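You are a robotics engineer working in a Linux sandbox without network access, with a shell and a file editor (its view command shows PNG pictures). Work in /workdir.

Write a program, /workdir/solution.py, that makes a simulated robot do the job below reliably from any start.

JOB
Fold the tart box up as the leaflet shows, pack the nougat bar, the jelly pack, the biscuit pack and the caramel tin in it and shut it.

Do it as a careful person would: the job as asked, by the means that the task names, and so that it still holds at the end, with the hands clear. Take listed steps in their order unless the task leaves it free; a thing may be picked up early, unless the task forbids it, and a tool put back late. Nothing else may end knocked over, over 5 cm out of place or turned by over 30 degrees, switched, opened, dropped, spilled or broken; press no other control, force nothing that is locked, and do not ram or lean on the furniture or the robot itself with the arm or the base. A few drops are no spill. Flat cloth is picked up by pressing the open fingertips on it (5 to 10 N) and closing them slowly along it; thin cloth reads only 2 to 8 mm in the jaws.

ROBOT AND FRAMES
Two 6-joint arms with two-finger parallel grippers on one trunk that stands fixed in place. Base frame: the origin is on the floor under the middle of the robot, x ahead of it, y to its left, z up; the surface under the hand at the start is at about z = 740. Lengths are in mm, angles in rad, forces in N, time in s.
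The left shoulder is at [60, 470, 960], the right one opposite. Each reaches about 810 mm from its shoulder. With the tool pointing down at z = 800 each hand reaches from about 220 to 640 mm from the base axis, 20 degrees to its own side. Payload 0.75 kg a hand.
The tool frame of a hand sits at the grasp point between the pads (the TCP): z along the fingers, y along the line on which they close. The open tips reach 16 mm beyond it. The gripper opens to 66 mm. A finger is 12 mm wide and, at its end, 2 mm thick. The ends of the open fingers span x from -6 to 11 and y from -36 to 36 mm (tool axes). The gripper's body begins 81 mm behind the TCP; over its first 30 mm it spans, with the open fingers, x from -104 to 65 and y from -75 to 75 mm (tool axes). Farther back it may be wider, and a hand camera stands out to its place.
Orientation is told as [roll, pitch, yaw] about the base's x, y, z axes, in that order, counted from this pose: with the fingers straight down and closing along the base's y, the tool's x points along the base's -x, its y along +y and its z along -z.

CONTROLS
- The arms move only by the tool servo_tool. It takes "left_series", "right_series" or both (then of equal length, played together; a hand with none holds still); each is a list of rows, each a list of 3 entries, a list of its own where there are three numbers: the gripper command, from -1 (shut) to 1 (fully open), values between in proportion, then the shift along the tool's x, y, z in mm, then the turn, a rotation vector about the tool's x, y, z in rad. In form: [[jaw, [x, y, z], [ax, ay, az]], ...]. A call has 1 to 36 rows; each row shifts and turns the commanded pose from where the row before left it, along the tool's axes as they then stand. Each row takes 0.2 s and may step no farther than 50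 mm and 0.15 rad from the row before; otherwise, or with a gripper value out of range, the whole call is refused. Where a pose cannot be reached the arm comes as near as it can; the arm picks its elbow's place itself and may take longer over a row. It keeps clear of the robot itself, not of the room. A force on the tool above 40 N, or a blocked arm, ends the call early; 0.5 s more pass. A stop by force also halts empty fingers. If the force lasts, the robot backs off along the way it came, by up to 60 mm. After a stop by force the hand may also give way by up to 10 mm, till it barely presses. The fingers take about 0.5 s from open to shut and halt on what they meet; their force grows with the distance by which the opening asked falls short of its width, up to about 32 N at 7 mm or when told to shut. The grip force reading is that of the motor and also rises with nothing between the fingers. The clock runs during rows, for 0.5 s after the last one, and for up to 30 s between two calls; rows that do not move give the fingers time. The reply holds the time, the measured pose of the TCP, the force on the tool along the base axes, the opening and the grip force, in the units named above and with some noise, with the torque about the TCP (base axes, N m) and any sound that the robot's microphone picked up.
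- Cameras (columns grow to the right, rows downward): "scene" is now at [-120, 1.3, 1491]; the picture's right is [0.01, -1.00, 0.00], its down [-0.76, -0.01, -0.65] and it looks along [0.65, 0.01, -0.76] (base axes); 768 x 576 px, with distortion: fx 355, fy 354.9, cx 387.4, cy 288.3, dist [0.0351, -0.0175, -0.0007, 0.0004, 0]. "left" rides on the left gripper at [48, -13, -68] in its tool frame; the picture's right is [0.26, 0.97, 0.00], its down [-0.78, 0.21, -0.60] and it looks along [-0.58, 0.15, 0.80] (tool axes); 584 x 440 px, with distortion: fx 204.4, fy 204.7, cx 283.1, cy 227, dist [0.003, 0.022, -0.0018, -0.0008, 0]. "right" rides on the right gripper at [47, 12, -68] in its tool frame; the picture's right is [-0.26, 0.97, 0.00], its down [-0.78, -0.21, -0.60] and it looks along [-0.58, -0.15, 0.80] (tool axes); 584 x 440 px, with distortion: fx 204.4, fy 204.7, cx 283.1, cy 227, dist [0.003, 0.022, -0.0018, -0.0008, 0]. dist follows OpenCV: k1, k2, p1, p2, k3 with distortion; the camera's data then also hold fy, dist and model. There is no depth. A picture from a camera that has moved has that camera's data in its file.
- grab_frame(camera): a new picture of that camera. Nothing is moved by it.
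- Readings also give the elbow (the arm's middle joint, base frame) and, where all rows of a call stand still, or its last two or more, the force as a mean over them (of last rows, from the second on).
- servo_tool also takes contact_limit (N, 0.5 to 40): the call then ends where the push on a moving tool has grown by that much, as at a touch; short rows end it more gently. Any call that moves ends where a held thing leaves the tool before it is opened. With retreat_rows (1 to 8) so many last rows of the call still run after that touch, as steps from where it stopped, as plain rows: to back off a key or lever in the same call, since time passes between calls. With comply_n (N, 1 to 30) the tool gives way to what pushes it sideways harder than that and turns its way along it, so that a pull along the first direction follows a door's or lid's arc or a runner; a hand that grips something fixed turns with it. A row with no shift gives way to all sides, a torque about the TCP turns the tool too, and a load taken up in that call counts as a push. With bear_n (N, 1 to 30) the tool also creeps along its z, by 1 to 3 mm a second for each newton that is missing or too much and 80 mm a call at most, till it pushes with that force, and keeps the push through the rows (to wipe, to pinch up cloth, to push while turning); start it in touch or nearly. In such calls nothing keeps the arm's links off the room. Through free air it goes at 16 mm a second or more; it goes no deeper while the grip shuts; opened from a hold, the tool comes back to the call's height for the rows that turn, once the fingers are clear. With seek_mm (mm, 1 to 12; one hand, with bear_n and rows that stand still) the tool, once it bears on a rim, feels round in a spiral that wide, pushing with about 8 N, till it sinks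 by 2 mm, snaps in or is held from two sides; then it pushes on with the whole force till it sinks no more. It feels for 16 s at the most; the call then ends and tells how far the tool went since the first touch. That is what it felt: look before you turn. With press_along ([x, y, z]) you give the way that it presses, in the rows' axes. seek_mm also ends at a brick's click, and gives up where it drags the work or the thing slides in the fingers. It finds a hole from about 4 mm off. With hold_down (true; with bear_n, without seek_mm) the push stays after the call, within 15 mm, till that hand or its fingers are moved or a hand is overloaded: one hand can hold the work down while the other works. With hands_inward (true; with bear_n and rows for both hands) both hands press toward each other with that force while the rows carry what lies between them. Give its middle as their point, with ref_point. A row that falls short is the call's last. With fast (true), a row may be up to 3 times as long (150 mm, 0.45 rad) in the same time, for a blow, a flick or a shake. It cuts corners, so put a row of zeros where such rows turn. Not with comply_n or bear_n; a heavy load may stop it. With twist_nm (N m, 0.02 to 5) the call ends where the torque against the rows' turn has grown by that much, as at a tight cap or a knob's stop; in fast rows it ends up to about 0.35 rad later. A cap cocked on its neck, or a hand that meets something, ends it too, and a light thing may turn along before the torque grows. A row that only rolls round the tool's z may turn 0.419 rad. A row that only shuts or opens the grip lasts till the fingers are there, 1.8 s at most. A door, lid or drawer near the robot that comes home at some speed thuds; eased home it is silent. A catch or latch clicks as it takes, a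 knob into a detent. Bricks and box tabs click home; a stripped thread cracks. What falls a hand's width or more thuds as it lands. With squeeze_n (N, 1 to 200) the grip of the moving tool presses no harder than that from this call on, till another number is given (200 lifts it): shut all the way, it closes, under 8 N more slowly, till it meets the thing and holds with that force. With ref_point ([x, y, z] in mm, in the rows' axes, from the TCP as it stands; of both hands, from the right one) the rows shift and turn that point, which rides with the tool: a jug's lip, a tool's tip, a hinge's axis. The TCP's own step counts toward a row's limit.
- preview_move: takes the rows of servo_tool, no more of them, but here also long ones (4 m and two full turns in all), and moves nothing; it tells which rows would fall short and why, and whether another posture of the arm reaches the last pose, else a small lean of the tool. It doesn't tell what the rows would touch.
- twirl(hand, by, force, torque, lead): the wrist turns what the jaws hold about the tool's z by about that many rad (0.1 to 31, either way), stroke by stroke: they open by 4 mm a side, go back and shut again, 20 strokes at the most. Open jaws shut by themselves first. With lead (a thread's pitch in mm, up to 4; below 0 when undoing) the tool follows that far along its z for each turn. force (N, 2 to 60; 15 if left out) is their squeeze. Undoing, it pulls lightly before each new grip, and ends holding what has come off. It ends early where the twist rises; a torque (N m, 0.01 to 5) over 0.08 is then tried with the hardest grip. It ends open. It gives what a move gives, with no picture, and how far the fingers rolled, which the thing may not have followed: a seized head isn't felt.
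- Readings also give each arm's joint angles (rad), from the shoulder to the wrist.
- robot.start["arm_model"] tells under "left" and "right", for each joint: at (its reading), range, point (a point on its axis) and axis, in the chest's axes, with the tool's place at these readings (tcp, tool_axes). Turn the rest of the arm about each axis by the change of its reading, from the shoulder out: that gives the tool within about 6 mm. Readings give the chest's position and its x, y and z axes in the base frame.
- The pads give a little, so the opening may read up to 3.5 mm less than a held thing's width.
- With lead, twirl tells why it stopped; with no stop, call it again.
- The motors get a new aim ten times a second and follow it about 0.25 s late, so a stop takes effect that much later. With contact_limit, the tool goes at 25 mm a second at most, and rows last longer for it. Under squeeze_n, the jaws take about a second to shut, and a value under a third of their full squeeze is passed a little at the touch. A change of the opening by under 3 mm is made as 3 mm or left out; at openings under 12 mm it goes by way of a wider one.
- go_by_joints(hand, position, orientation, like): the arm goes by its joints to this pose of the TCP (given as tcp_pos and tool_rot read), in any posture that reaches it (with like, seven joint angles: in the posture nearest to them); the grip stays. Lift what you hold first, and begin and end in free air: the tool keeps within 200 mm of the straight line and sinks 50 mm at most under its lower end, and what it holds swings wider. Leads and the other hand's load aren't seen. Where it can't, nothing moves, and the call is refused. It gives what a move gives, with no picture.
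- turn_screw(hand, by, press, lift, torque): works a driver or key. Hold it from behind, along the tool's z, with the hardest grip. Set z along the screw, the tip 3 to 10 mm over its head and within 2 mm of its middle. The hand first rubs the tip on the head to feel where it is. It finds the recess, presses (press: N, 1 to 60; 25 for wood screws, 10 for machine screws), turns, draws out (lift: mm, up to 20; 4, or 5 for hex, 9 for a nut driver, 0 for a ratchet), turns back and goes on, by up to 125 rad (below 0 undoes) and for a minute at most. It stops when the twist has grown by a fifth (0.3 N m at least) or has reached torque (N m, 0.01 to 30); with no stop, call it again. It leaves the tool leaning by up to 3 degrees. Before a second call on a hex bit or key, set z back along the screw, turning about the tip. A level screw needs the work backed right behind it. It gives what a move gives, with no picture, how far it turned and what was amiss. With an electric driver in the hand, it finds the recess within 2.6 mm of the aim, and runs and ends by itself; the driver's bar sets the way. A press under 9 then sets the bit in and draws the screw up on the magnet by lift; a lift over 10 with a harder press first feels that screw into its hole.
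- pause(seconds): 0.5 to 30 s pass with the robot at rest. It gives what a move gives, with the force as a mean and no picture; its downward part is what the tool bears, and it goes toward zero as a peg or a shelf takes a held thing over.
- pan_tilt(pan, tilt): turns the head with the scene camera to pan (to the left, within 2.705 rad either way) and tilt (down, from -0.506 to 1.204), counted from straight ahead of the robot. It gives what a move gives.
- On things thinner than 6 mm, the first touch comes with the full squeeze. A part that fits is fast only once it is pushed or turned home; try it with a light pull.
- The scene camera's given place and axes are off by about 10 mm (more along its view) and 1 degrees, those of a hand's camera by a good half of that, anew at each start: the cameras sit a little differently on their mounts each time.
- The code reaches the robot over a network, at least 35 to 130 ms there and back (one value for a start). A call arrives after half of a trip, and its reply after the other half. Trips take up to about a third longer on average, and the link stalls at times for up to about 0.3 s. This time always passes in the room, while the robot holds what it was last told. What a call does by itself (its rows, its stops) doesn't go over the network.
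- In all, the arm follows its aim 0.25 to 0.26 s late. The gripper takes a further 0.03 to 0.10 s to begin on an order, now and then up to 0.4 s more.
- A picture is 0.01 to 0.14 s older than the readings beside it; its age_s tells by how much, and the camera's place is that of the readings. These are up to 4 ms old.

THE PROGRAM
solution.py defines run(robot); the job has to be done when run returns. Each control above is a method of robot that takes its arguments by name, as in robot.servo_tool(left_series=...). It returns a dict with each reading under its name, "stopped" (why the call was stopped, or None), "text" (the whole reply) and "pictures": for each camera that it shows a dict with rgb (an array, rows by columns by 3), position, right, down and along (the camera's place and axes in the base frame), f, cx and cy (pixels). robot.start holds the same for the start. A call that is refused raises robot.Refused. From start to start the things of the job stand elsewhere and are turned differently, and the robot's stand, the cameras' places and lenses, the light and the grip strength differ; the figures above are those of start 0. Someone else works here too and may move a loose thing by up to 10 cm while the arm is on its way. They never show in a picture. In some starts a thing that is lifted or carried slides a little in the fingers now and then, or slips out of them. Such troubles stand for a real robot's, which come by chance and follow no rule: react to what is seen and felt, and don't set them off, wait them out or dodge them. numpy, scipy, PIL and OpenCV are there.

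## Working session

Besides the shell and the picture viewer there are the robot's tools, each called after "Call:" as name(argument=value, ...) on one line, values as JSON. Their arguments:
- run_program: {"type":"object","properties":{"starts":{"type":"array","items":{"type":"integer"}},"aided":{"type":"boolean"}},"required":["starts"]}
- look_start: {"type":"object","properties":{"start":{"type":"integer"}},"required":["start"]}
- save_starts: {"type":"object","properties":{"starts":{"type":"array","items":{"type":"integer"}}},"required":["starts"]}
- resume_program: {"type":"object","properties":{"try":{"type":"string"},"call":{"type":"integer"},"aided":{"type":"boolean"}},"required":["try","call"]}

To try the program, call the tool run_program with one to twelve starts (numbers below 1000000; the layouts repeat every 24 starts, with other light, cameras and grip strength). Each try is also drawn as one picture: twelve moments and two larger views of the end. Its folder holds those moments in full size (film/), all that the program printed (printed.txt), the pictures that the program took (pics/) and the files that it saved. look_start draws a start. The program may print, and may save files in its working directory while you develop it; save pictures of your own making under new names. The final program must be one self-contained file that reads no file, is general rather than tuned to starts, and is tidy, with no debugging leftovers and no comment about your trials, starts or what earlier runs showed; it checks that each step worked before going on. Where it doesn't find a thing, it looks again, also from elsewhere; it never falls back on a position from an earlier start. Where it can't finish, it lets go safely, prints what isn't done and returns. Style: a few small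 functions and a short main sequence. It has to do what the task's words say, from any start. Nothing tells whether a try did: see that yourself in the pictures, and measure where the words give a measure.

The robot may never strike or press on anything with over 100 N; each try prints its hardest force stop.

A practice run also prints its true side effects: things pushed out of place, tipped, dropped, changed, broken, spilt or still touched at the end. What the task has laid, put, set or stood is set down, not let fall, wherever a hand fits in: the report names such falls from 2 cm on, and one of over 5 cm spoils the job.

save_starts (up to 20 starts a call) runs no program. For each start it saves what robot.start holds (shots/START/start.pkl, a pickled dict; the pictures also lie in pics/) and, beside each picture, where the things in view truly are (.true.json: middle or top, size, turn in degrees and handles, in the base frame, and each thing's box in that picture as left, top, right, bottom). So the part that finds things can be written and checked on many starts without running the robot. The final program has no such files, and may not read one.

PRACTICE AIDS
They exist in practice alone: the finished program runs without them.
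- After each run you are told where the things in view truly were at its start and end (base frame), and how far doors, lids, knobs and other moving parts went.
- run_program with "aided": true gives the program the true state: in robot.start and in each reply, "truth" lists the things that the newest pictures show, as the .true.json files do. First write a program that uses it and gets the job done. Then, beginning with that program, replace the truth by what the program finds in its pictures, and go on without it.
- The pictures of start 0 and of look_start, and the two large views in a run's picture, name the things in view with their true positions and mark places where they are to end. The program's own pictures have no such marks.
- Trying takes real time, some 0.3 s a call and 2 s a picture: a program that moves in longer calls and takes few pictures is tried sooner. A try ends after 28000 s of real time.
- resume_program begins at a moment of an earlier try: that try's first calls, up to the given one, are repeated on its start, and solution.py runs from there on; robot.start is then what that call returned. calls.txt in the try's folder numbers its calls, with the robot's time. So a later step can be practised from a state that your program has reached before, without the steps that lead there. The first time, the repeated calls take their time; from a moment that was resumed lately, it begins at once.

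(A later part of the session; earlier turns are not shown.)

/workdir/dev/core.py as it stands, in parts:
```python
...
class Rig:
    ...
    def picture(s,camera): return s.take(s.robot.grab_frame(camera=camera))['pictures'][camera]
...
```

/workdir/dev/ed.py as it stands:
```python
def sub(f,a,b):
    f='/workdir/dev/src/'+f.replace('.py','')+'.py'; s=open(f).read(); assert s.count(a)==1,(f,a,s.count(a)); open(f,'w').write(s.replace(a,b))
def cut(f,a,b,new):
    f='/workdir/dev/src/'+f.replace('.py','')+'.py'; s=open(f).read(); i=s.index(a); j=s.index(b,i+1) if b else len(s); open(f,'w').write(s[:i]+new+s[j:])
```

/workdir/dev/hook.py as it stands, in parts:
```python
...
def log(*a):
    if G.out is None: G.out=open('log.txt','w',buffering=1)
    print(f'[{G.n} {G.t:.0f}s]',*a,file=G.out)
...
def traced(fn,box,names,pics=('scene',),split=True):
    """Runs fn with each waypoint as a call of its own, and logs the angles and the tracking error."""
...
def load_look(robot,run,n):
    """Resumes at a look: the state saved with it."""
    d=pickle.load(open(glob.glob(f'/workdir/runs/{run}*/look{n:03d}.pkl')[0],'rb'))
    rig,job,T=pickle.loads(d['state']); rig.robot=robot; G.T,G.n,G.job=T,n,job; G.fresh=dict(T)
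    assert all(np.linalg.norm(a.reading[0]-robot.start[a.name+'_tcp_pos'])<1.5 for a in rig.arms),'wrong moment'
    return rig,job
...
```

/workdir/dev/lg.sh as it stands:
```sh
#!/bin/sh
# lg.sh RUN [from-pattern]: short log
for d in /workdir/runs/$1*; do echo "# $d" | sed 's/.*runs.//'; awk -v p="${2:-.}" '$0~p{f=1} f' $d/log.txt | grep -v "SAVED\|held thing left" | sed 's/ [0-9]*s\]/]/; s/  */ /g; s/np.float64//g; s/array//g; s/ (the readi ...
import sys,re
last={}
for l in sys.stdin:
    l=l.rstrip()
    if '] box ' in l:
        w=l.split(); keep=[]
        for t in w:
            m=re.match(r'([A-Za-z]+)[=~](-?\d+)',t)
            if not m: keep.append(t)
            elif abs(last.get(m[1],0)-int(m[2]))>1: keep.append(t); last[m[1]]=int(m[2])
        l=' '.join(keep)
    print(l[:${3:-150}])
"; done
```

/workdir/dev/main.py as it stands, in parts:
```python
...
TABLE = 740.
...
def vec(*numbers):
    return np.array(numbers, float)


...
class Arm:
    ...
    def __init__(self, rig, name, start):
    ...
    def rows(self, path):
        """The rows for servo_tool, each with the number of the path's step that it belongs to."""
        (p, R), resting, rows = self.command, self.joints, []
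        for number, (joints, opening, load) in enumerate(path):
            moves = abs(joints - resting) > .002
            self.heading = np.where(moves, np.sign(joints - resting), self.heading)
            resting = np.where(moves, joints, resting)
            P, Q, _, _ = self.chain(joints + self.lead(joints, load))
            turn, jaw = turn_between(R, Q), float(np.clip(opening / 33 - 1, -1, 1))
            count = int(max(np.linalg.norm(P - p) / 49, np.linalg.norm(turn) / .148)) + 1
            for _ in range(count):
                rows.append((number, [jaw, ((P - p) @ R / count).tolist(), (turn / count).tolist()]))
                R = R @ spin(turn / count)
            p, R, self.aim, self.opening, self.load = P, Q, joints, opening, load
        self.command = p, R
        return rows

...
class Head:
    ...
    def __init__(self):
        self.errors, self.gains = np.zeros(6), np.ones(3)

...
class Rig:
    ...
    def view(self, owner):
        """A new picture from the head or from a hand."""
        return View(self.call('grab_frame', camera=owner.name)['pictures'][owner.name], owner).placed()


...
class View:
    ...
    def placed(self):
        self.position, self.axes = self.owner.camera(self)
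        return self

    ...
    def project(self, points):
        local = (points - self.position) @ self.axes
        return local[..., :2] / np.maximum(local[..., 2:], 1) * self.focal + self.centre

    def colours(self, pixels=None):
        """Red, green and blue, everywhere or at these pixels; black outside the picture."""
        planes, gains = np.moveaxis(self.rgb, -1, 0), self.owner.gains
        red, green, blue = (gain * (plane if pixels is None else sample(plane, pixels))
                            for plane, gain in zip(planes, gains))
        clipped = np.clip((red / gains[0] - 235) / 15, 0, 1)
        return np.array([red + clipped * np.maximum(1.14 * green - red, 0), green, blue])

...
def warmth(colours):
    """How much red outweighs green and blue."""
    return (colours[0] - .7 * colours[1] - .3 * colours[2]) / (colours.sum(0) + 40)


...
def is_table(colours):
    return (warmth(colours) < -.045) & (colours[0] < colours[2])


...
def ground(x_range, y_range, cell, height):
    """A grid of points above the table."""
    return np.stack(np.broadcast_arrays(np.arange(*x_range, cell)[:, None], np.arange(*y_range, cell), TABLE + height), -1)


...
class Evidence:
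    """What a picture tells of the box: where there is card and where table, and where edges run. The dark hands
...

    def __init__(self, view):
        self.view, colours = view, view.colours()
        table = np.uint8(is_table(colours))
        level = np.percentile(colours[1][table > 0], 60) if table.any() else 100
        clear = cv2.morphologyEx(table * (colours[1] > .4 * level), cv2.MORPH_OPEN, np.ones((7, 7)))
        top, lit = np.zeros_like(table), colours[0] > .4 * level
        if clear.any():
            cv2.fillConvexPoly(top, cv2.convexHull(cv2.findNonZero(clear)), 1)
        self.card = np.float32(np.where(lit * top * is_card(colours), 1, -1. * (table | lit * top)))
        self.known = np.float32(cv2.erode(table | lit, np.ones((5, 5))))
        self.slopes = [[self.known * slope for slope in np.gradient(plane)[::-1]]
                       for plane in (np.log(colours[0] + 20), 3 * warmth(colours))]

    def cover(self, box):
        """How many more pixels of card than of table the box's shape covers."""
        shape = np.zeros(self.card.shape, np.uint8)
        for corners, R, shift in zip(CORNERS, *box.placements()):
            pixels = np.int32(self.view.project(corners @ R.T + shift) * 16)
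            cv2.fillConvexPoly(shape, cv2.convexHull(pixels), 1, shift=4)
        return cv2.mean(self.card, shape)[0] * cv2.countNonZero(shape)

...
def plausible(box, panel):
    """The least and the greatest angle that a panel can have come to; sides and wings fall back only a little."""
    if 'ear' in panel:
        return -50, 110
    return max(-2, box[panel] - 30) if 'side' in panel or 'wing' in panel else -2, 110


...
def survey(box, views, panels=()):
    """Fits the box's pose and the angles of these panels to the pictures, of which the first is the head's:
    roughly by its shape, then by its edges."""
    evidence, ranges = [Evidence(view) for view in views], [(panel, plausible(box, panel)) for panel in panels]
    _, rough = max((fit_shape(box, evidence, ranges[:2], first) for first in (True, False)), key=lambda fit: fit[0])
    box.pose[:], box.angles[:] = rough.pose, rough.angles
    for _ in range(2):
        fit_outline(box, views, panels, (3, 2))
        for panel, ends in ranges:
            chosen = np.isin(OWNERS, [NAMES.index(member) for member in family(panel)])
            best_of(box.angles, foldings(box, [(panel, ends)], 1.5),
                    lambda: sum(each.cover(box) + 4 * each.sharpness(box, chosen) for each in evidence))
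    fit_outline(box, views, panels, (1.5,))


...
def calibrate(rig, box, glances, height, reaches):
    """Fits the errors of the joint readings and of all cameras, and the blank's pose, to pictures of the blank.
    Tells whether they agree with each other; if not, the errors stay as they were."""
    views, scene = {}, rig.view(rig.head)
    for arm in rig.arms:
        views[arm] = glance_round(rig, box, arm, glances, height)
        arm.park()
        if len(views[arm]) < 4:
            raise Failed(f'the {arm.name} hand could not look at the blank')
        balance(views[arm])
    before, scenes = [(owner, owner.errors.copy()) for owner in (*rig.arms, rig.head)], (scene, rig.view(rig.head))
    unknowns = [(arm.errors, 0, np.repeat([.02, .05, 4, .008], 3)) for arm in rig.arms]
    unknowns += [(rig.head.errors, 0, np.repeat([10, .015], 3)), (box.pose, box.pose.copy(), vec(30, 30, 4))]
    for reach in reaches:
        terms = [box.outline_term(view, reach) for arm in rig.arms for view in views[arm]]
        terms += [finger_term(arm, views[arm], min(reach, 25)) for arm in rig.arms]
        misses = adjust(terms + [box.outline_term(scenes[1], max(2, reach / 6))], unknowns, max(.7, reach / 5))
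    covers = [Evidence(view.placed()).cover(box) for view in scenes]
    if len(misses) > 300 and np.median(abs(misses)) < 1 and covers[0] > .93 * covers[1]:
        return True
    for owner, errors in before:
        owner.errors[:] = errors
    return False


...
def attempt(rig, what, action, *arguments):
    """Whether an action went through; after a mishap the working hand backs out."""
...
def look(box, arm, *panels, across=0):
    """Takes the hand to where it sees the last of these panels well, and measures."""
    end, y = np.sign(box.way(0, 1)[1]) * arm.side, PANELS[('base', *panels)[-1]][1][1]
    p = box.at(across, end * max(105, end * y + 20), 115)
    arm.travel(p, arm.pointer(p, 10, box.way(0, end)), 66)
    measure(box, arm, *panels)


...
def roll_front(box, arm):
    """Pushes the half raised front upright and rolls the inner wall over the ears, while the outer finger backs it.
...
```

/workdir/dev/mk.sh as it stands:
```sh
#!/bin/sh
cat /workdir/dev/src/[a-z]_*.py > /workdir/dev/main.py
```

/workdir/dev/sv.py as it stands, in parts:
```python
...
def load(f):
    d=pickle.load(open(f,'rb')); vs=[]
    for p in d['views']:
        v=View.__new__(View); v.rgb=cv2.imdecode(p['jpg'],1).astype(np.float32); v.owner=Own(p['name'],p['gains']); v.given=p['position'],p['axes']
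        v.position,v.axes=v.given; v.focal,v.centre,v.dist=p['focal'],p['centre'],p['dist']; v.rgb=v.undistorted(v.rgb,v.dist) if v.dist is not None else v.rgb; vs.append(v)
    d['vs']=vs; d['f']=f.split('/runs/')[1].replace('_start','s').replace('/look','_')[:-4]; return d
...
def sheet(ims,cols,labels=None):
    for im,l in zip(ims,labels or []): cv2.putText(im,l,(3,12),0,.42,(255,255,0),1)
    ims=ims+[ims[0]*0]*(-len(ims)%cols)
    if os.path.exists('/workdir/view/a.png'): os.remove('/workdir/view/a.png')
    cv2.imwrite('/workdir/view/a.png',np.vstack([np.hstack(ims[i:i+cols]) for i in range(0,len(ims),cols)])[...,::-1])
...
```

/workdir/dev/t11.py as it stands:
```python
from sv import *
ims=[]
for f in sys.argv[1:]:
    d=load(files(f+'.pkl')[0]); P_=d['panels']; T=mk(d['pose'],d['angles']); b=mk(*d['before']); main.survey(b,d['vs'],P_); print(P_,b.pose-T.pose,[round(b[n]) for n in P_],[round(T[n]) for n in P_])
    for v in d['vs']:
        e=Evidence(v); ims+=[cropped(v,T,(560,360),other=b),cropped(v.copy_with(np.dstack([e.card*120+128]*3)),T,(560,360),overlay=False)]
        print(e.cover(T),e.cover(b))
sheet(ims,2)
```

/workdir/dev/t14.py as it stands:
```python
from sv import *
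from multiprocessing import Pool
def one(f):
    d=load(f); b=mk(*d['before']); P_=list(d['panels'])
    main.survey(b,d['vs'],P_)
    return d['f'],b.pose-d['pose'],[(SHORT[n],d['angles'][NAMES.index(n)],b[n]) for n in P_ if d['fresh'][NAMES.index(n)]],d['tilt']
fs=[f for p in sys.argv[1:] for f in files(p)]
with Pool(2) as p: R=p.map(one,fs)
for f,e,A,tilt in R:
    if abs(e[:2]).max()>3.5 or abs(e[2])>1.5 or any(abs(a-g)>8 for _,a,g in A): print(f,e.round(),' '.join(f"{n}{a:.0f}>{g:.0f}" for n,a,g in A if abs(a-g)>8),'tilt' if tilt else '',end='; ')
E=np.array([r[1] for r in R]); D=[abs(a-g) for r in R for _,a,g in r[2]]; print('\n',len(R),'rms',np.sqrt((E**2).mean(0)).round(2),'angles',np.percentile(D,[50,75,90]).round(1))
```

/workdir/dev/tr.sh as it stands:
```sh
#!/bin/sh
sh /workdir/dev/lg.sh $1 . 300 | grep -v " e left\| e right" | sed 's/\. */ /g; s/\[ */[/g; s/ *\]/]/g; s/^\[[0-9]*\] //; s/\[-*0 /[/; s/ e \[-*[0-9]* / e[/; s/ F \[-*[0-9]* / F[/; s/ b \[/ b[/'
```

View /workdir/view/a.png

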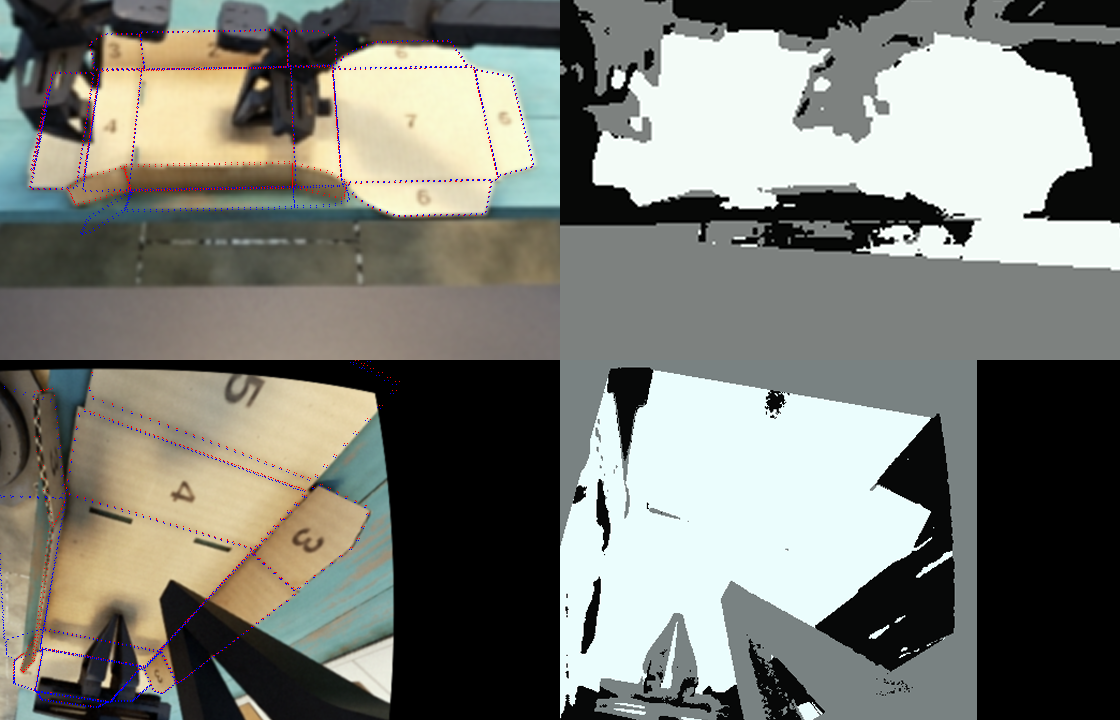

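```bash
cd /workdir; cat dev/src/c_see.py; sed -n 1,28p dev/sv.py; ls shots | tr '\n' ' '
```

```text
# ---------------------------------------------------------------- seeing

class View:
    """A picture with the camera that took it."""

    def __init__(self, picture, owner):
        self.owner, self.joints = owner, owner.joints
        self.given = vec(*picture['position']), np.column_stack([picture[k] for k in ('right', 'down', 'along')])
        self.position, self.axes = self.given
        self.focal, self.centre = vec(picture['f'], picture['fy']), vec(picture['cx'], picture['cy'])
        self.rgb = cv2.GaussianBlur(self.undistorted(picture['rgb'], picture['dist']), (0, 0), .6)

    def undistorted(self, rgb, distortion):
        lens = np.vstack([np.c_[np.diag(self.focal), self.centre], UP])
        return cv2.undistort(rgb.astype(np.float32), lens, vec(*distortion))

    def placed(self):
        self.position, self.axes = self.owner.camera(self)
        return self

    def copy_with(self, rgb):
        other = copy.copy(self)
        other.rgb = rgb
        return other

    def project(self, points):
        local = (points - self.position) @ self.axes
        return local[..., :2] / np.maximum(local[..., 2:], 1) * self.focal + self.centre

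    def colours(self, pixels=None):
        """Red, green and blue, everywhere or at these pixels; black outside the picture."""
        planes, gains = np.moveaxis(self.rgb, -1, 0), self.owner.gains
        red, green, blue = (gain * (plane if pixels is None else sample(plane, pixels))
                            for plane, gain in zip(planes, gains))
        clipped = np.clip((red / gains[0] - 235) / 15, 0, 1)
        return np.array([red + clipped * np.maximum(1.14 * green - red, 0), green, blue])

    def edges(self, pixels, normals, reach, strength):
        """Searches along each normal for the sharpest edge; strength rates it from the colours before and after."""
        steps = np.arange(-reach - 3, reach + 3.1, .5)
        colours = self.colours(pixels[:, None] + steps[:, None] * normals[:, None])
        score = strength(colours[..., :-12], colours[..., 4:-8], colours[..., 8:-4], colours[..., 12:])
        best = np.clip(score.argmax(1), 1, score.shape[1] - 2)
        low, peak, high = (score[np.arange(len(best)), best + k] for k in (-1, 0, 1))
        shift = steps[best + 6] + np.clip(.25 * (low - high) / np.minimum(low - 2 * peak + high, -1e-6), -.25, .25)
        return (peak > 12) & (np.minimum(low, high) > 0), pixels + shift[:, None] * normals


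def sample(plane, pixels):
    return map_coordinates(plane, np.moveaxis(pixels, -1, 0)[::-1], order=1)


def warmth(colours):
    """How much red outweighs green and blue."""
    return (colours[0] - .7 * colours[1] - .3 * colours[2]) / (colours.sum(0) + 40)


def is_card(colours):
    return (warmth(colours) > -.01) & (colours[0] - colours[2] > .045 * (colours.sum(0) + 40))


def is_table(colours):
    return (warmth(colours) < -.045) & (colours[0] < colours[2])


def balance(views):
    """Takes a camera's colour cast out, so that the table has its true teal."""
    colours = np.hstack([view.colours(view.project(ground((330, 600), (-600, 600), 8, 0).reshape(-1, 3))) for view in views])
    colours = colours[:, colours.sum(0) > 150]
    table = np.median(colours[:, warmth(colours) < np.percentile(warmth(colours), 35)], 1)
    views[0].owner.gains *= vec(.275, .365, .36) * table.sum() / table


def card_to_table(inside, before, after, outside):
    return (before[0] - before[2] - after[0] + after[2]) * is_card(inside) * is_table(outside)


def dark_to_bright(inside, before, after, outside):
    return (after - before).mean(0) * (inside.mean(0) < 90)


def ground(x_range, y_range, cell, height):
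    """A grid of points above the table."""
    return np.stack(np.broadcast_arrays(np.arange(*x_range, cell)[:, None], np.arange(*y_range, cell), TABLE + height), -1)


def match_shape(grid, seen, polygons, headings, rim, sectors, smear=(0, 0)):
    """Where a shape stands out most from every sector of the rim around it: (score, (x, y, heading of its Y)).
    The sides of a thick thing widen its shape by the smear either way."""
    cell = grid[1, 0, 0] - grid[0, 0, 0]
    half = int((np.linalg.norm(np.vstack(polygons), axis=1).max() + np.hypot(*smear) + rim) / cell) + 1
    rows, columns = np.mgrid[-half:half + 1, -half:half + 1]
    sector = (np.arctan2(rows, columns) / np.pi * sectors / 2 + .5) % sectors // 1
    disc = cv2.getStructuringElement(cv2.MORPH_ELLIPSE, (2 * int(rim / cell) + 1,) * 2)
    seen, best = seen.astype(np.float32), (-np.inf, None)
    for heading in headings:
        shape, turn = np.zeros(rows.shape, np.float32), vec((sin(heading), -cos(heading)), (cos(heading), sin(heading)))
        for corners in polygons:
            cells = np.vstack([corners @ turn + smear, corners @ turn - smear])[:, ::-1] / cell + half
            cv2.fillConvexPoly(shape, cv2.convexHull(np.round(cells * 16).astype(np.int32)), 1, shift=4)
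        around = cv2.dilate(shape, disc) - shape
        means = [cv2.matchTemplate(seen, part / part.sum(), cv2.TM_CCORR)
                 for part in [shape] + [around * (sector == k) for k in range(sectors)]]
        score = means[0] - np.max(means[1:], 0) / 2 - np.mean(means[1:], 0) / 2
        row, column = np.unravel_index(score.argmax(), score.shape)
        if score.max() > best[0]:
            best = score.max(), vec(*grid[row + half, column + half, :2], heading)
    return best


def normals_of(view, points, tangents, outward):
    """The points' pixels, and the picture's direction across each edge that leads outward."""
    pixels = view.project(points)
    normals = (view.project(points + tangents) - pixels)[:, ::-1] * (1, -1) + 1e-9
    return pixels, unit(normals) * np.sign(((view.project(points + outward) - pixels) * normals).sum(1))[:, None]


def adjust(terms, unknowns, tolerance):
    """Robust least squares, in place. A term is (the arrays it depends on, its misses in pixels);
    an unknown is (array, expected values, their spreads). Returns the misses."""
    for _ in range(2):
        misses = [term() for _, term in terms]
        columns = []
        for array, _, spreads in unknowns:
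            for k, spread in enumerate(spreads):
                array[k] += spread * 1e-3
                columns.append(np.concatenate([
                    (term() - miss) * 1e3 if spread and any(array is used for used in uses) else miss * 0
                    for (uses, term), miss in zip(terms, misses)]))
                array[k] -= spread * 1e-3
        J, miss = np.array(columns), np.concatenate(misses)
        weighted = J / (1 + (miss / tolerance) ** 2) / 9
        off = np.concatenate([(array - expected) / np.maximum(spreads, 1e-9) for array, expected, spreads in unknowns])
        step = np.linalg.solve(weighted @ J.T + np.eye(len(J)), weighted @ miss + off)
        for array, _, spreads in unknowns:
            array -= step[:len(array)] * spreads
            step = step[len(array):]
    return miss


"""Offline bench for survey."""
import sys,glob,pickle,os; sys.path.insert(0,'/workdir/dev')
import hook
from hook import *
main.survey=hook._survey
class Own:
    def __init__(s,name,gains): s.name,s.gains,s.errors=name,gains,np.zeros(6)
    def camera(s,v): return v.given
def load(f):
    d=pickle.load(open(f,'rb')); vs=[]
    for p in d['views']:
        v=View.__new__(View); v.rgb=cv2.imdecode(p['jpg'],1).astype(np.float32); v.owner=Own(p['name'],p['gains']); v.given=p['position'],p['axes']
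        v.position,v.axes=v.given; v.focal,v.centre,v.dist=p['focal'],p['centre'],p['dist']; v.rgb=v.undistorted(v.rgb,v.dist) if v.dist is not None else v.rgb; vs.append(v)
    d['vs']=vs; d['f']=f.split('/runs/')[1].replace('_start','s').replace('/look','_')[:-4]; return d
def mk(pose,angles): b=Box(pose); b.angles[:]=angles; return b
def draw(v,box,scale=1,crop=None,col=(255,0,0),img=None):
    im=np.clip(v.rgb*v.owner.gains,0,255).astype(np.uint8) if img is None else img
    if scale!=1 and img is None: im=cv2.resize(im,None,fx=scale,fy=scale,interpolation=cv2.INTER_CUBIC)
    if box is not None:
        p,_=box.points(slice(None)); vis=box.depths(v.position,p-v.position).min(0)>.985
        for x,y in (v.project(p[vis])+.5)*scale-.5:
            if 0<=x<im.shape[1]-1 and 0<=y<im.shape[0]-1: im[int(y+.5),int(x+.5)]=col
    return im
def cropped(v,box,size=(400,300),overlay=True,other=None):
    p,_=box.points(slice(None)); px=v.project(p); lo=np.maximum(px.min(0)-12,0); hi=np.minimum(px.max(0)+12,v.rgb.shape[1::-1])
    s=min(size[0]/(hi-lo)[0],size[1]/(hi-lo)[1]); im=draw(v,box if overlay else None,s)
    if other is not None: im=draw(v,other,s,col=(0,0,255),img=im)
    im=im[int(lo[1]*s):,int(lo[0]*s):][:size[1],:size[0]]; out=np.zeros((size[1],size[0],3),np.uint8); out[:im.shape[0],:im.shape[1]]=im; return out
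0 1 10 11 12 13 14 15 16 17 18 19 2 20 21 22 23 24 25 26 3 4 48 5 6 7 8 9 
```

```bash
cd /workdir/dev; cat > t17.py <<'E'
from sv import *
def near_edge(view):
    best=(-9,)
    for slope in np.arange(-.16,.161,.01):
        grid=ground((180,400),(-600,600),5,0); grid[...,0]+=grid[...,1]*slope
        teal=np.clip(-warmth(view.colours(view.project(grid))),0,.1).mean(1)
        rise=teal[4:]-teal[:-4]
        if rise.max()>best[0]: best=rise.max(),180+5*(rise.argmax()+2),slope
    return best
ims=[];lab=[]
for r in sorted(glob.glob('/workdir/runs/141*')+glob.glob('/workdir/runs/129*')+glob.glob('/workdir/runs/139_start101')+glob.glob('/workdir/runs/139_start97')):
    fs=sorted(glob.glob(r+'/look*.pkl')); R=[]
    for f in fs[::len(fs)//4]:
        v=load(f)['vs'][0]; b=near_edge(v); R.append('%.2f %d %.2f'%b)
    print(r[-12:],' | '.join(R))
    g=ground((150,450),(-600,600),3,0); im=np.clip(np.moveaxis(v.colours(v.project(g)),0,-1),0,255).astype(np.uint8).copy()
    for j,y in enumerate(g[0,:,1]):
        if j%4==0: im[int((b[1]+b[2]*y-150)/3),j]=(255,0,0)
    ims.append(im[::-1,::-1].copy()); lab.append(r[-12:])
sheet(ims,3,lab)
E
python3 t17.py
```

```text
/129_start11 0.07 230 0.01 | 0.07 225 0.01 | 0.07 225 0.01 | 0.07 225 0.01 | 0.07 230 0.01
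/129_start12 0.05 295 0.00 | 0.06 295 0.00 | 0.07 295 0.00 | 0.07 295 0.00 | 0.07 295 0.00
/129_start13 0.07 225 0.00 | 0.07 220 0.00 | 0.07 225 0.00 | 0.07 225 0.00
s/129_start8 0.08 255 0.01 | 0.08 255 0.01 | 0.08 255 0.01 | 0.08 255 0.01 | 0.08 255 0.01
s/129_start9 0.08 250 0.00 | 0.08 250 0.00 | 0.08 250 0.00 | 0.08 250 0.00 | 0.08 250 0.00
139_start101 0.07 245 0.01 | 0.07 245 0.01 | 0.07 245 0.01 | 0.07 245 0.01
/139_start97 0.07 220 -0.01 | 0.07 220 -0.01 | 0.07 220 -0.01 | 0.07 220 -0.01
141_start100 0.07 220 0.00 | 0.07 220 0.00 | 0.07 220 0.00 | 0.07 220 0.00 | 0.07 220 0.00
141_start102 0.08 250 -0.01 | 0.08 250 -0.01 | 0.08 250 -0.01 | 0.08 250 -0.01 | 0.08 250 -0.01
141_start103 0.04 295 -0.01 | 0.06 295 -0.01 | 0.06 295 -0.01 | 0.06 295 -0.01
141_start110 0.07 225 -0.01 | 0.07 225 -0.01 | 0.07 225 -0.01 | 0.07 225 -0.01 | 0.07 225 -0.01
141_start112 0.07 230 0.00 | 0.07 230 -0.01 | 0.07 230 -0.01 | 0.07 230 0.00 | 0.07 230 -0.01
141_start113 0.07 250 0.00 | 0.07 250 0.00 | 0.07 250 0.00 | 0.07 250 0.01 | 0.07 250 0.00
/141_start98 0.08 245 -0.01 | 0.08 245 -0.01 | 0.08 245 -0.01 | 0.08 245 -0.01 | 0.08 245 -0.01
/141_start99 0.08 240 0.00 | 0.08 240 0.00 | 0.08 240 0.00 | 0.08 240 0.00 | 0.08 240 0.00
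```

View /workdir/view/a.png

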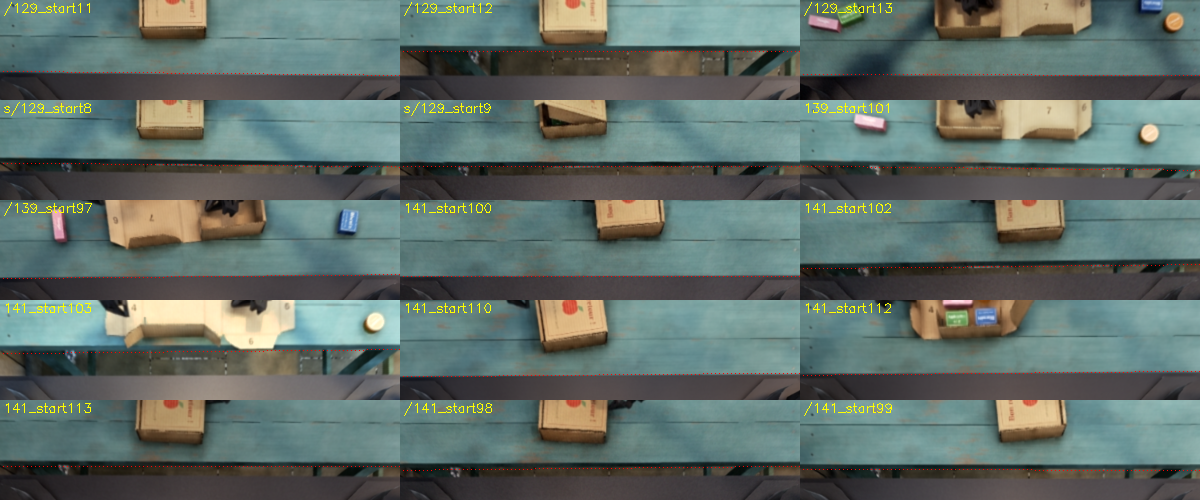

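```bash
cd /workdir/dev; nproc; (time python3 t14.py '141_start103/look*' '129_start12/look*' '141_start113/look*' '139_start101/look*') 2>&1 | grep -v "^$\|user\|sys"; cat > /tmp/e.py <<'E'
import sys; sys.path.insert(0,'/workdir/dev')
from ed import *
sub('c_see','''def match_shape(''','''def near_edge(view):
    """How far ahead of the robot the table's top begins, from the head's picture."""
    grid = ground((180, 400), (-600, 600), 5, 0)
    teal = np.clip(-warmth(view.colours(view.project(grid))), 0, .1).mean(1)
    return grid[(teal[4:] - teal[:-4]).argmax() + 4, 0, 0]


def match_shape(''')
sub('c_see','''    def colours(self, pixels=None):''','''    def beyond(self, x):
        """Which pixels look past a line across the table, this far ahead of the robot."""
        normal = np.cross(vec(x, 0, TABLE) - self.position, (0, 1, 0)) @ self.axes
        return (np.dstack(np.indices(self.rgb.shape[:2])[::-1]) - self.centre) / self.focal @ normal[:2] + normal[2] > 0

    def colours(self, pixels=None):''')
sub('d_card','''    def __init__(self, view):
        self.view, colours = view, view.colours()
        table = np.uint8(is_table(colours))
''','''    def __init__(self, view, edge):
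        self.view, colours, inside = view, view.colours(), view.beyond(edge)
        table = np.uint8(is_table(colours) & inside)
''')
sub('d_card',"""    evidence, ranges = [Evidence(view) for view in views], [(panel, plausible(box, panel)) for panel in panels]
""","""    evidence = [Evidence(view, near_edge(views[0])) for view in views]
    ranges = [(panel, plausible(box, panel)) for panel in panels]
""")
sub('e_cal',"Evidence(view.placed()).cover(box)","Evidence(view.placed(), near_edge(view)).cover(box)")
E
python3 /tmp/e.py && sh mk.sh; sed -i 's/e=Evidence(v);/e=Evidence(v,near_edge(d["vs"][0]));/' t11.py; grep -n "Evidence(" src/*.py | cut -c1-100;  python3 t14.py '141_start103/look*' '129_start12/look*' '141_start113/look*' '139_start101/look*'; python3 t11.py 141_start103/look258
```

```text
2
141s103_258 [ 1. -1. -0.] ns88>34 nfe-17>-33 nbe-17>1 ; 141s103_270 [-1. -1.  0.] ns90>35 nfe-25>-45 nbe-25>6 ; 141s103_281 [-1. -1.  0.] ns94>37 nfe-36>-49 nbe-36>16 ; 141s103_302 [-0. -0. -0.] ns94>37 ; 141s103_313 [-1. -1. -0.] ns94>37 ; 141s103_324 [-1. -1. -0.] ns94>37 ; 141s103_335 [-1. -0. -0.] ns94>36 ; 141s103_346 [-1.  0.  0.] ns94>46 ; 141s103_357 [-1. -1. -0.] ns94>46 ; 141s103_368 [-1. -0. -0.] ns94>46 ; 141s103_379 [-1. -0.  0.] ns94>46 ; 141s103_393 [-1. -0.  0.] ns94>44 ; 129s12_334 [-0.  0.  0.] iw99>10 ; 129s12_343 [-0.  0.  0.] iw85>96 ; 129s12_363 [-2. -0.  0.] nW22>31 ; 129s12_574 [-2.  3. -0.] bw88>73 l92>106 ; 141s113_332 [-1.  0. -0.] iw99>88 ; 139s101_333 [-0.  0. -0.] iw99>88 ; 139s101_342 [-0.  0. -0.] iw84>103 ; 139s101_548 [ 1. -1.  1.] l3>19 ; 139s101_568 [-2. -0.  0.] bw88>78 ; 
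 172 rms [1.  0.8 0.3] angles [ 1.1  2.7 14.2]
real	3m4.969s
src/d_card.py:226:    evidence = [Evidence(view, near_edge(views[0])) for view in views]
src/e_cal.py:63:    covers = [Evidence(view.placed(), near_edge(view)).cover(box) for view in scenes
129s12_334 [-0.  0.  0.] iw99>10 ; 129s12_343 [-0.  0.  0.] iw85>96 ; 129s12_363 [-2. -0.  0.] nW22>31 ; 129s12_574 [-2.  3. -0.] bw88>73 l92>106 ; 141s113_332 [-1.  0. -0.] iw99>88 ; 139s101_333 [-0.  0. -0.] iw99>88 ; 139s101_342 [-0.  0. -0.] iw84>103 ; 139s101_548 [ 1. -1.  1.] l3>19 ; 139s101_568 [-2. -0.  0.] bw88>78 ; 
 172 rms [1.  0.8 0.3] angles [1.1 2.1 3.9]
('near side', 'near front ear', 'near back ear') [ 0.4 -1.  -0. ] [88, -17, -17] [88, -17, -17]
10727.000000000002 10716.0
59044.0 59099.0
```

```bash
cd /workdir; cat > solution.py <<'E'
import sys; sys.path.insert(0,'/workdir/dev')
from hook import *
def run(robot):
    rig,job=load_look(robot,'141_start112',327)
    box,front,back=job.box,job.front,job.back
    attempt(rig,'t',lambda:traced(lambda:roll_front(box,front),box,['front wall','wall top','inner wall','near front ear','far front ear'],pics=('scene','own'),split=False))
    look(box,front,'inner wall','front wall'); log(rig.clicks)
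E
python3 -c "import solution"; sed -n '328,344p' runs/141_start112/calls.txt | tr '\n' ';' | sed 's/servo_tool//g'; for r in 141_start113 141_start98 141_start99 141_start100 141_start102 141_start110; do sh dev/lg.sh $r "roll_the" 130 | awk '/fold_the_wings/{exit} /see.*fw|!!|141_/{print}' | sed 's/see [0-9 -]* //' | tr '\n' ';' | cut -c1-330; echo; done
```

```text
328 696.5 s ;329 701.0 s ;330 704.9 s ;331 706.5 s ;332 708.4 s ;333 710.0 s ;334 711.7 s ;335 713.8 s ;336 716.9 s ;337 719.3 s ;338 721.9 s ;339 724.8 s ;340 726.0 s ;341 727.4 s ;342 730.9 s ;343 731.0 s grab_frame;344 731.1 s grab_frame;141_start113;[308] fw33 iw10;[326] !! ['heard: click, click'];[332] fw88 iw88(99);[341] fw88 wt79(95) iw88(85);

141_start98;[356] fw28(31) wt0(10) iw15(3);[374] !! ['heard: click, click'];[375] !! ['stopped in row 6 (right hand): the force on the tool passed its limit at 40 N;[386] fw86(90) iw88(99);[403] fw88 iw86(99);

141_start99;[328] fw28(32) iw20(9);[346] !! ['heard: click, click'];[352] fw88 iw94(98);[361] fw88 iw94(87);

141_start100;[465] fw32 iw14;[484] !! ['heard: click, click'];[489] fw88 iw104(99);[498] fw88 iw104(99);

141_start102;[314] fw33 wt0(9) iw9(3);[338] fw88 iw98(103);[341] !! ['heard: click, click'];[347] fw88 iw98(91);

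141_start110;[502] fw32 iw12(8);[526] fw88 iw86(99);[529] !! ['heard: click, click'];[535] fw88 iw94(98);
```

Call:
resume_program(try="141_start112", call=327, aided=true)

```text
start 112: the program ran to its end; ended at 727 s after 31 calls; force stops 0; side effects: tart box is still touched; picture: runs/142_start112/film.png
truly, at the start (base frame, mm): tart box middle [389.0, 23.0, 741.0], turned 153.0 degrees; nougat bar middle [311.0, 297.0, 749.0], turned -179.0 degrees; tart box inside top [388.0, 21.0, 743.0], turned 153.0 degrees; jelly pack middle [449.0, 378.0, 749.0], turned 36.0 degrees; biscuit pack middle [497.0, -487.0, 749.0], turned 60.0 degrees; caramel tin middle [501.0, -366.0, 749.0], turned -164.0 degrees; tart box back wall middle [336.0, -82.0, 741.0], turned to -0.0 degrees (shut 90.0, open 0.0); tart box lid middle [285.0, -182.0, 741.0], turned to 0.0 degrees (shut 90.0, open 0.0); tart box left back ear middle [436.0, -132.0, 741.0], turned to 0.0 degrees (shut 90.0, open 0.0); tart box left lid wing middle [374.0, -231.0, 741.0], turned to 0.0 degrees (shut 90.0, open 0.0); tart box right front ear middle [342.0, 178.0, 741.0], turned to -0.0 degrees (shut 90.0, open 0.0); tart box right lid wing middle [193.0, -139.0, 741.0], turned to 0.0 degrees (shut 90.0, open 0.0); tart box right back ear middle [236.0, -31.0, 741.0], turned to 0.0 degrees (shut 90.0, open 0.0); tart box right side middle [289.0, 74.0, 741.0], turned to 0.0 degrees (shut 90.0, open 0.0); tart box front wall middle [442.0, 127.0, 741.0], turned to -0.0 degrees (shut 90.0, open 0.0); tart box lid flap middle [236.0, -277.0, 741.0], turned to 0.0 degrees (shut 90.0, open 0.0)
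truly, at the end (base frame, mm): tart box middle [408.0, 84.0, 741.0], turned 178.0 degrees; nougat bar middle [364.0, 444.0, 749.0], turned -143.0 degrees; tart box inside top [408.0, 82.0, 743.0], turned 178.0 degrees; jelly pack middle [449.0, 378.0, 749.0], turned 36.0 degrees; biscuit pack middle [497.0, -487.0, 749.0], turned 60.0 degrees; caramel tin middle [475.0, -382.0, 749.0], turned -165.0 degrees; tart box left back ear middle [463.0, -4.0, 766.0], turned to 93.5 degrees (shut 90.0, open 0.0); tart box right back ear middle [348.0, -2.0, 767.0], turned to 91.3 degrees (shut 90.0, open 0.0); tart box back wall middle [405.0, -33.0, 742.0], turned to 0.0 degrees (shut 90.0, open 0.0); tart box wall top middle [410.0, 172.0, 793.0], turned to 79.9 degrees (shut 90.0, open 0.0); tart box left side middle [494.0, 82.0, 767.0], turned to 91.4 degrees (shut 90.0, open 0.0); tart box right side middle [321.0, 86.0, 767.0], turned to 90.0 degrees (shut 90.0, open 0.0); tart box front wall middle [410.0, 176.0, 767.0], turned to 89.5 degrees (shut 90.0, open 0.0); tart box inner wall middle [410.0, 169.0, 769.0], turned to 99.2 degrees (shut 90.0, open 0.0); tart box lid middle [402.0, -145.0, 742.0], turned to -0.0 degrees (shut 90.0, open 0.0); tart box left lid wing middle [504.0, -151.0, 742.0], turned to 0.1 degrees (shut 90.0, open 0.0)
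truly, parts that move: tart box back wall turns from 90 (shut) to 0 (open) degrees: -0 at the start, -0 to 0.7 on the way, 0 at the end; tart box lid turns from 90 (shut) to 0 (open) degrees: 0 at the start, 0 to 0.1 on the way, -0 at the end; tart box left back ear turns from 90 (shut) to 0 (open) degrees: 0 at the start, -75.3 to 157.8 on the way, 93.5 at the end; tart box left lid wing turns from 90 (shut) to 0 (open) degrees: 0 at the start, 0 to 0.1 on the way, 0.1 at the end; tart box right front ear turns from 90 (shut) to 0 (open) degrees: -0 at the start, -46.2 to 147.3 on the way, 89.6 at the end; tart box right lid wing turns from 90 (shut) to 0 (open) degrees: 0 at the start, 0 to 0.1 on the way, 0.1 at the end; tart box right back ear turns from 90 (shut) to 0 (open) degrees: 0 at the start, -46.2 to 154.1 on the way, 91.3 at the end; tart box right side turns from 90 (shut) to 0 (open) degrees: 0 at the start, 0 to 151.2 on the way, 90 at the end
```

```bash
cd /workdir; sh dev/tr.sh 142;  ls runs/142*/pics | grep png | tr '\n' ' '
```

```text
142_start112
[-92 74] e[1 -1] w54 g0 F[-8 4] 91 14 23 91 93 b[-9 2]
[35 5] e[2 1] w3 g0 F[2 19] 90 94 35 92 93~ b[-8 2]
[-86 18] e[1 9] w18 g12 F[-3 7] 89 97 62 90 93~ b[-8 2]
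[-87 14] e[1 13] w16 g29 F[-7 14] 89 86 78 90 93~ b[-8 2]
[-83 11] e[-6 -0] w8 g32 F[10 -6] 90 69 111 90 93~ b[-8 3]
[-87 14] e[-2 -1] w8 g32 F[-2 0] 90 69 111 90 93~ b[-9 2]
[-88 10] e[-1 -0] w8 g14 F[1 21] 90 80 100 90 93~ b[-9 2]
[-89 90] e[-1 1] w30 g0 F[-2 -4] 90 80 99 90 93~ b[-9 2]
see 417 86 269 fw88 iw85(99)
0
375_left.png 379_scene.png 380_left.png 383_scene.png 384_right.png 386_scene.png 387_left.png 389_scene.png 390_left.png 392_scene.png 393_left.png 395_scene.png 396_left.png 398_scene.png 399_left.png 401_scene.png 402_left.png 406_scene.png 407_left.png 
```

```bash
cd /workdir; wc -l dev/src/*.py; cat solution.py; cat dev/src/z_main.py
```

```text
   58 dev/src/a_base.py
  290 dev/src/b_arm.py
  152 dev/src/c_see.py
  247 dev/src/d_card.py
   70 dev/src/e_cal.py
   45 dev/src/f_things.py
  344 dev/src/g_moves.py
  183 dev/src/h_pack.py
  154 dev/src/z_main.py
 1543 total
import sys; sys.path.insert(0,'/workdir/dev')
from hook import *
def run(robot):
    rig,job=load_look(robot,'141_start112',327)
    box,front,back=job.box,job.front,job.back
    attempt(rig,'t',lambda:traced(lambda:roll_front(box,front),box,['front wall','wall top','inner wall','near front ear','far front ear'],pics=('scene','own'),split=False))
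    look(box,front,'inner wall','front wall'); log(rig.clicks)
# ---------------------------------------------------------------- the job

class Job:
    """The steps in the leaflet's order. 'front' is the arm on the front wall's side, 'back' the one on the lid's."""

    def __init__(self, robot):
        self.rig, self.things = Rig(robot), things_to_pack()
        self.box = self.front = self.back = None

    def find_the_blank(self):
        rig = self.rig
        for pan, tilt in ((0, .95), (.2, .85), (-.2, 1.05)):
            rig.park()
            rig.call('pan_tilt', pan=pan, tilt=tilt)
            view = rig.view(rig.head)
            balance([view])
            self.box = find_blank(view)
            if self.box and calibrate(rig, self.box, GLANCES[:8], 110, (80, 50, 30, 15, 6, 3)):
                self.front, self.back = sorted(rig.arms, key=lambda arm: arm.side * self.box.way(0, 1)[1])
                return
        raise Failed('the blank was not found')

    def lay_out_the_work(self):
        rig, box, place = self.rig, self.box, work_place(self.box)

        def square(tried):
            return (abs(box.pose - work_place(box).pose) < vec(6, 10, 3) * max(1, tried / 3)).all()

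        for _ in range(3):
            make_room(rig, self.things, [Box(pose) for pose in np.linspace(box.pose, place.pose, 4)])
            track_blank(rig, box)
            persist(rig, 'lay the blank square', square, lambda tried: drag_blank(box, self.front, self.back, work_place(box)),
                    lambda: track_blank(rig, box), 6)
            if calibrate(rig, box, GLANCES, 50, (15, 6, 3, 3)):
                return
        raise Failed('the pictures of the blank do not agree')

    def fold_the_sides_up(self):
        box, arm = self.box, self.front
        hold(box, self.back, (0, 175, 5), 35, 25)
        look(box, arm)
        for side in ('near side', 'far side'):
            lever_up(box, arm, side, 55)
        hold(box, self.back, (0, 26, 5), 40, 21)
        look(box, arm, 'near side', 'far side')
        for side in ('near side', 'far side'):
            set_crease(box, arm, side, 150)

    def fold_the_ears_in(self):
        box = self.box

        def fold(arm, end, y, least, farthest):
            look(box, arm, 'near side', 'far side', f'near {end} ear', f'far {end} ear')
            for where, x in (('far', 1), ('near', -1)):
                ear = f'{where} {end} ear'
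                persist(self.rig, f'fold the {ear} in', lambda tried: box[ear] > least - 3 * tried,
                        lambda tried: swing_ear(box, arm, x, y, box[ear] - 20, farthest + 8 * (box[ear] > 60)),
                        lambda: look(box, arm, ear, where + ' side'))

        for x in (-1, 1):                        # leaning outward, the sides lift their ears over the card's edge
            nudge_side(box, self.front, x, 66, 92)
        fold(self.front, 'front', -1, 83, 145)
        hold(box, self.front, (0, -20, 5), 38, 22)
        fold(self.back, 'back', 1, 88, 153)

    def roll_the_front_wall(self):
        rig, box, arm, presses = self.rig, self.box, self.front, []

        def lift(tried):
            stroke(arm, Section(box, arm, (0, -142.5), (0, -1)), 57.2, 0, tried)
            raise_front(box, arm)

        def roll(tried):
            if box['front wall'] > 80:
                presses.append(24 + 2 * len(presses))
                return press_tabs(box, arm, presses[-1])
            roll_front(box, arm)

        def locked(tried):
            return box['front wall'] > 80 and len(presses) >= (1 if rig.clicks >= 2 else 4)

        def review():
            look(box, arm, 'inner wall', 'front wall')

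        hold(box, self.back, (0, 35, 5), 38, 22)
        look(box, arm, 'near side', 'far side')
        persist(rig, 'raise the front wall', lambda tried: box['front wall'] > 18, lift, review, 4)
        for x in (1, -1):
            nudge_side(box, arm, x, 118, 91)
        look(box, arm, 'near side', 'far side')
        persist(rig, 'roll the front wall over', locked, roll, review, 8)
        box['front wall'], box['wall top'], box['inner wall'] = 90, 85, 95
        if rig.clicks < 2:
            print('The front wall stands, but its two tabs were not heard to click.')

    def fold_the_wings_and_the_flap_up(self):
        box, arm = self.box, self.back
        hold(box, self.front, (0, 65, 5), 35, 22)
        look(box, arm)
        for wing in ('near wing', 'far wing'):
            lever_up(box, arm, wing, 55)
            set_crease(box, arm, wing, 154)
        lever_up(box, arm, 'flap', 62)

    def pack_the_things(self):
        self.rig.park()
        for thing in self.things:
            if not thing.packed:
                pack(self.rig, self.box, thing, self.things)

    def shut_the_lid(self):
        rig, box, front, back, panels = self.rig, self.box, self.front, self.back, ('back wall', 'lid', 'flap')

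        def close(tried):
            hold(box, front, (0, -88.5, 56), 33, 23)
            look(box, back, *panels)
            persist(rig, 'lift the lid', lambda tried: box.lid_height() > 20,
                    lambda tried: lift_lid(box, back), lambda: look(box, back, *panels))
            lower_lid(box, back)
            leave_wall(box, front)
            measure(box, front, *panels)
            box['flap'] = 88
            persist(rig, 'tuck the flap in', shut, lambda tried: tuck_flap(box, front),
                    lambda: look(box, front, *panels[:2]))
            leave_lid(box, back)
            back.park()
            persist(rig, 'press the lid home', lambda tried: tried and box.lid_height() < 56 + 4 * tried,
                    lambda tried: press_lid(box, front), lambda: look(box, front, *panels[:2]))

        def shut(tried):
            return box['back wall'] > 70 and box.lid_height() < 70

        def review():
            if back.pinning:
                leave_lid(box, back)
            rig.park()
            look(box, front, *panels[:2])
            rig.park()

        persist(rig, 'shut the lid', shut, close, review, 2)


STEPS = (Job.find_the_blank, Job.lay_out_the_work, Job.fold_the_sides_up, Job.fold_the_ears_in, Job.roll_the_front_wall,
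         Job.fold_the_wings_and_the_flap_up, Job.pack_the_things, Job.shut_the_lid)


def run(robot):
    job, names = Job(robot), [step.__name__.replace('_', ' ') for step in STEPS]
    for number, step in enumerate(STEPS):
        if not any(attempt(job.rig, names[number], step, job) for _ in range(2)):
            attempt(job.rig, 'take the hands away', job.rig.park)
            print('Stopped. Not done:', ', '.join(names[number:]))
            return
    print('The box is folded, packed and shut.')
```

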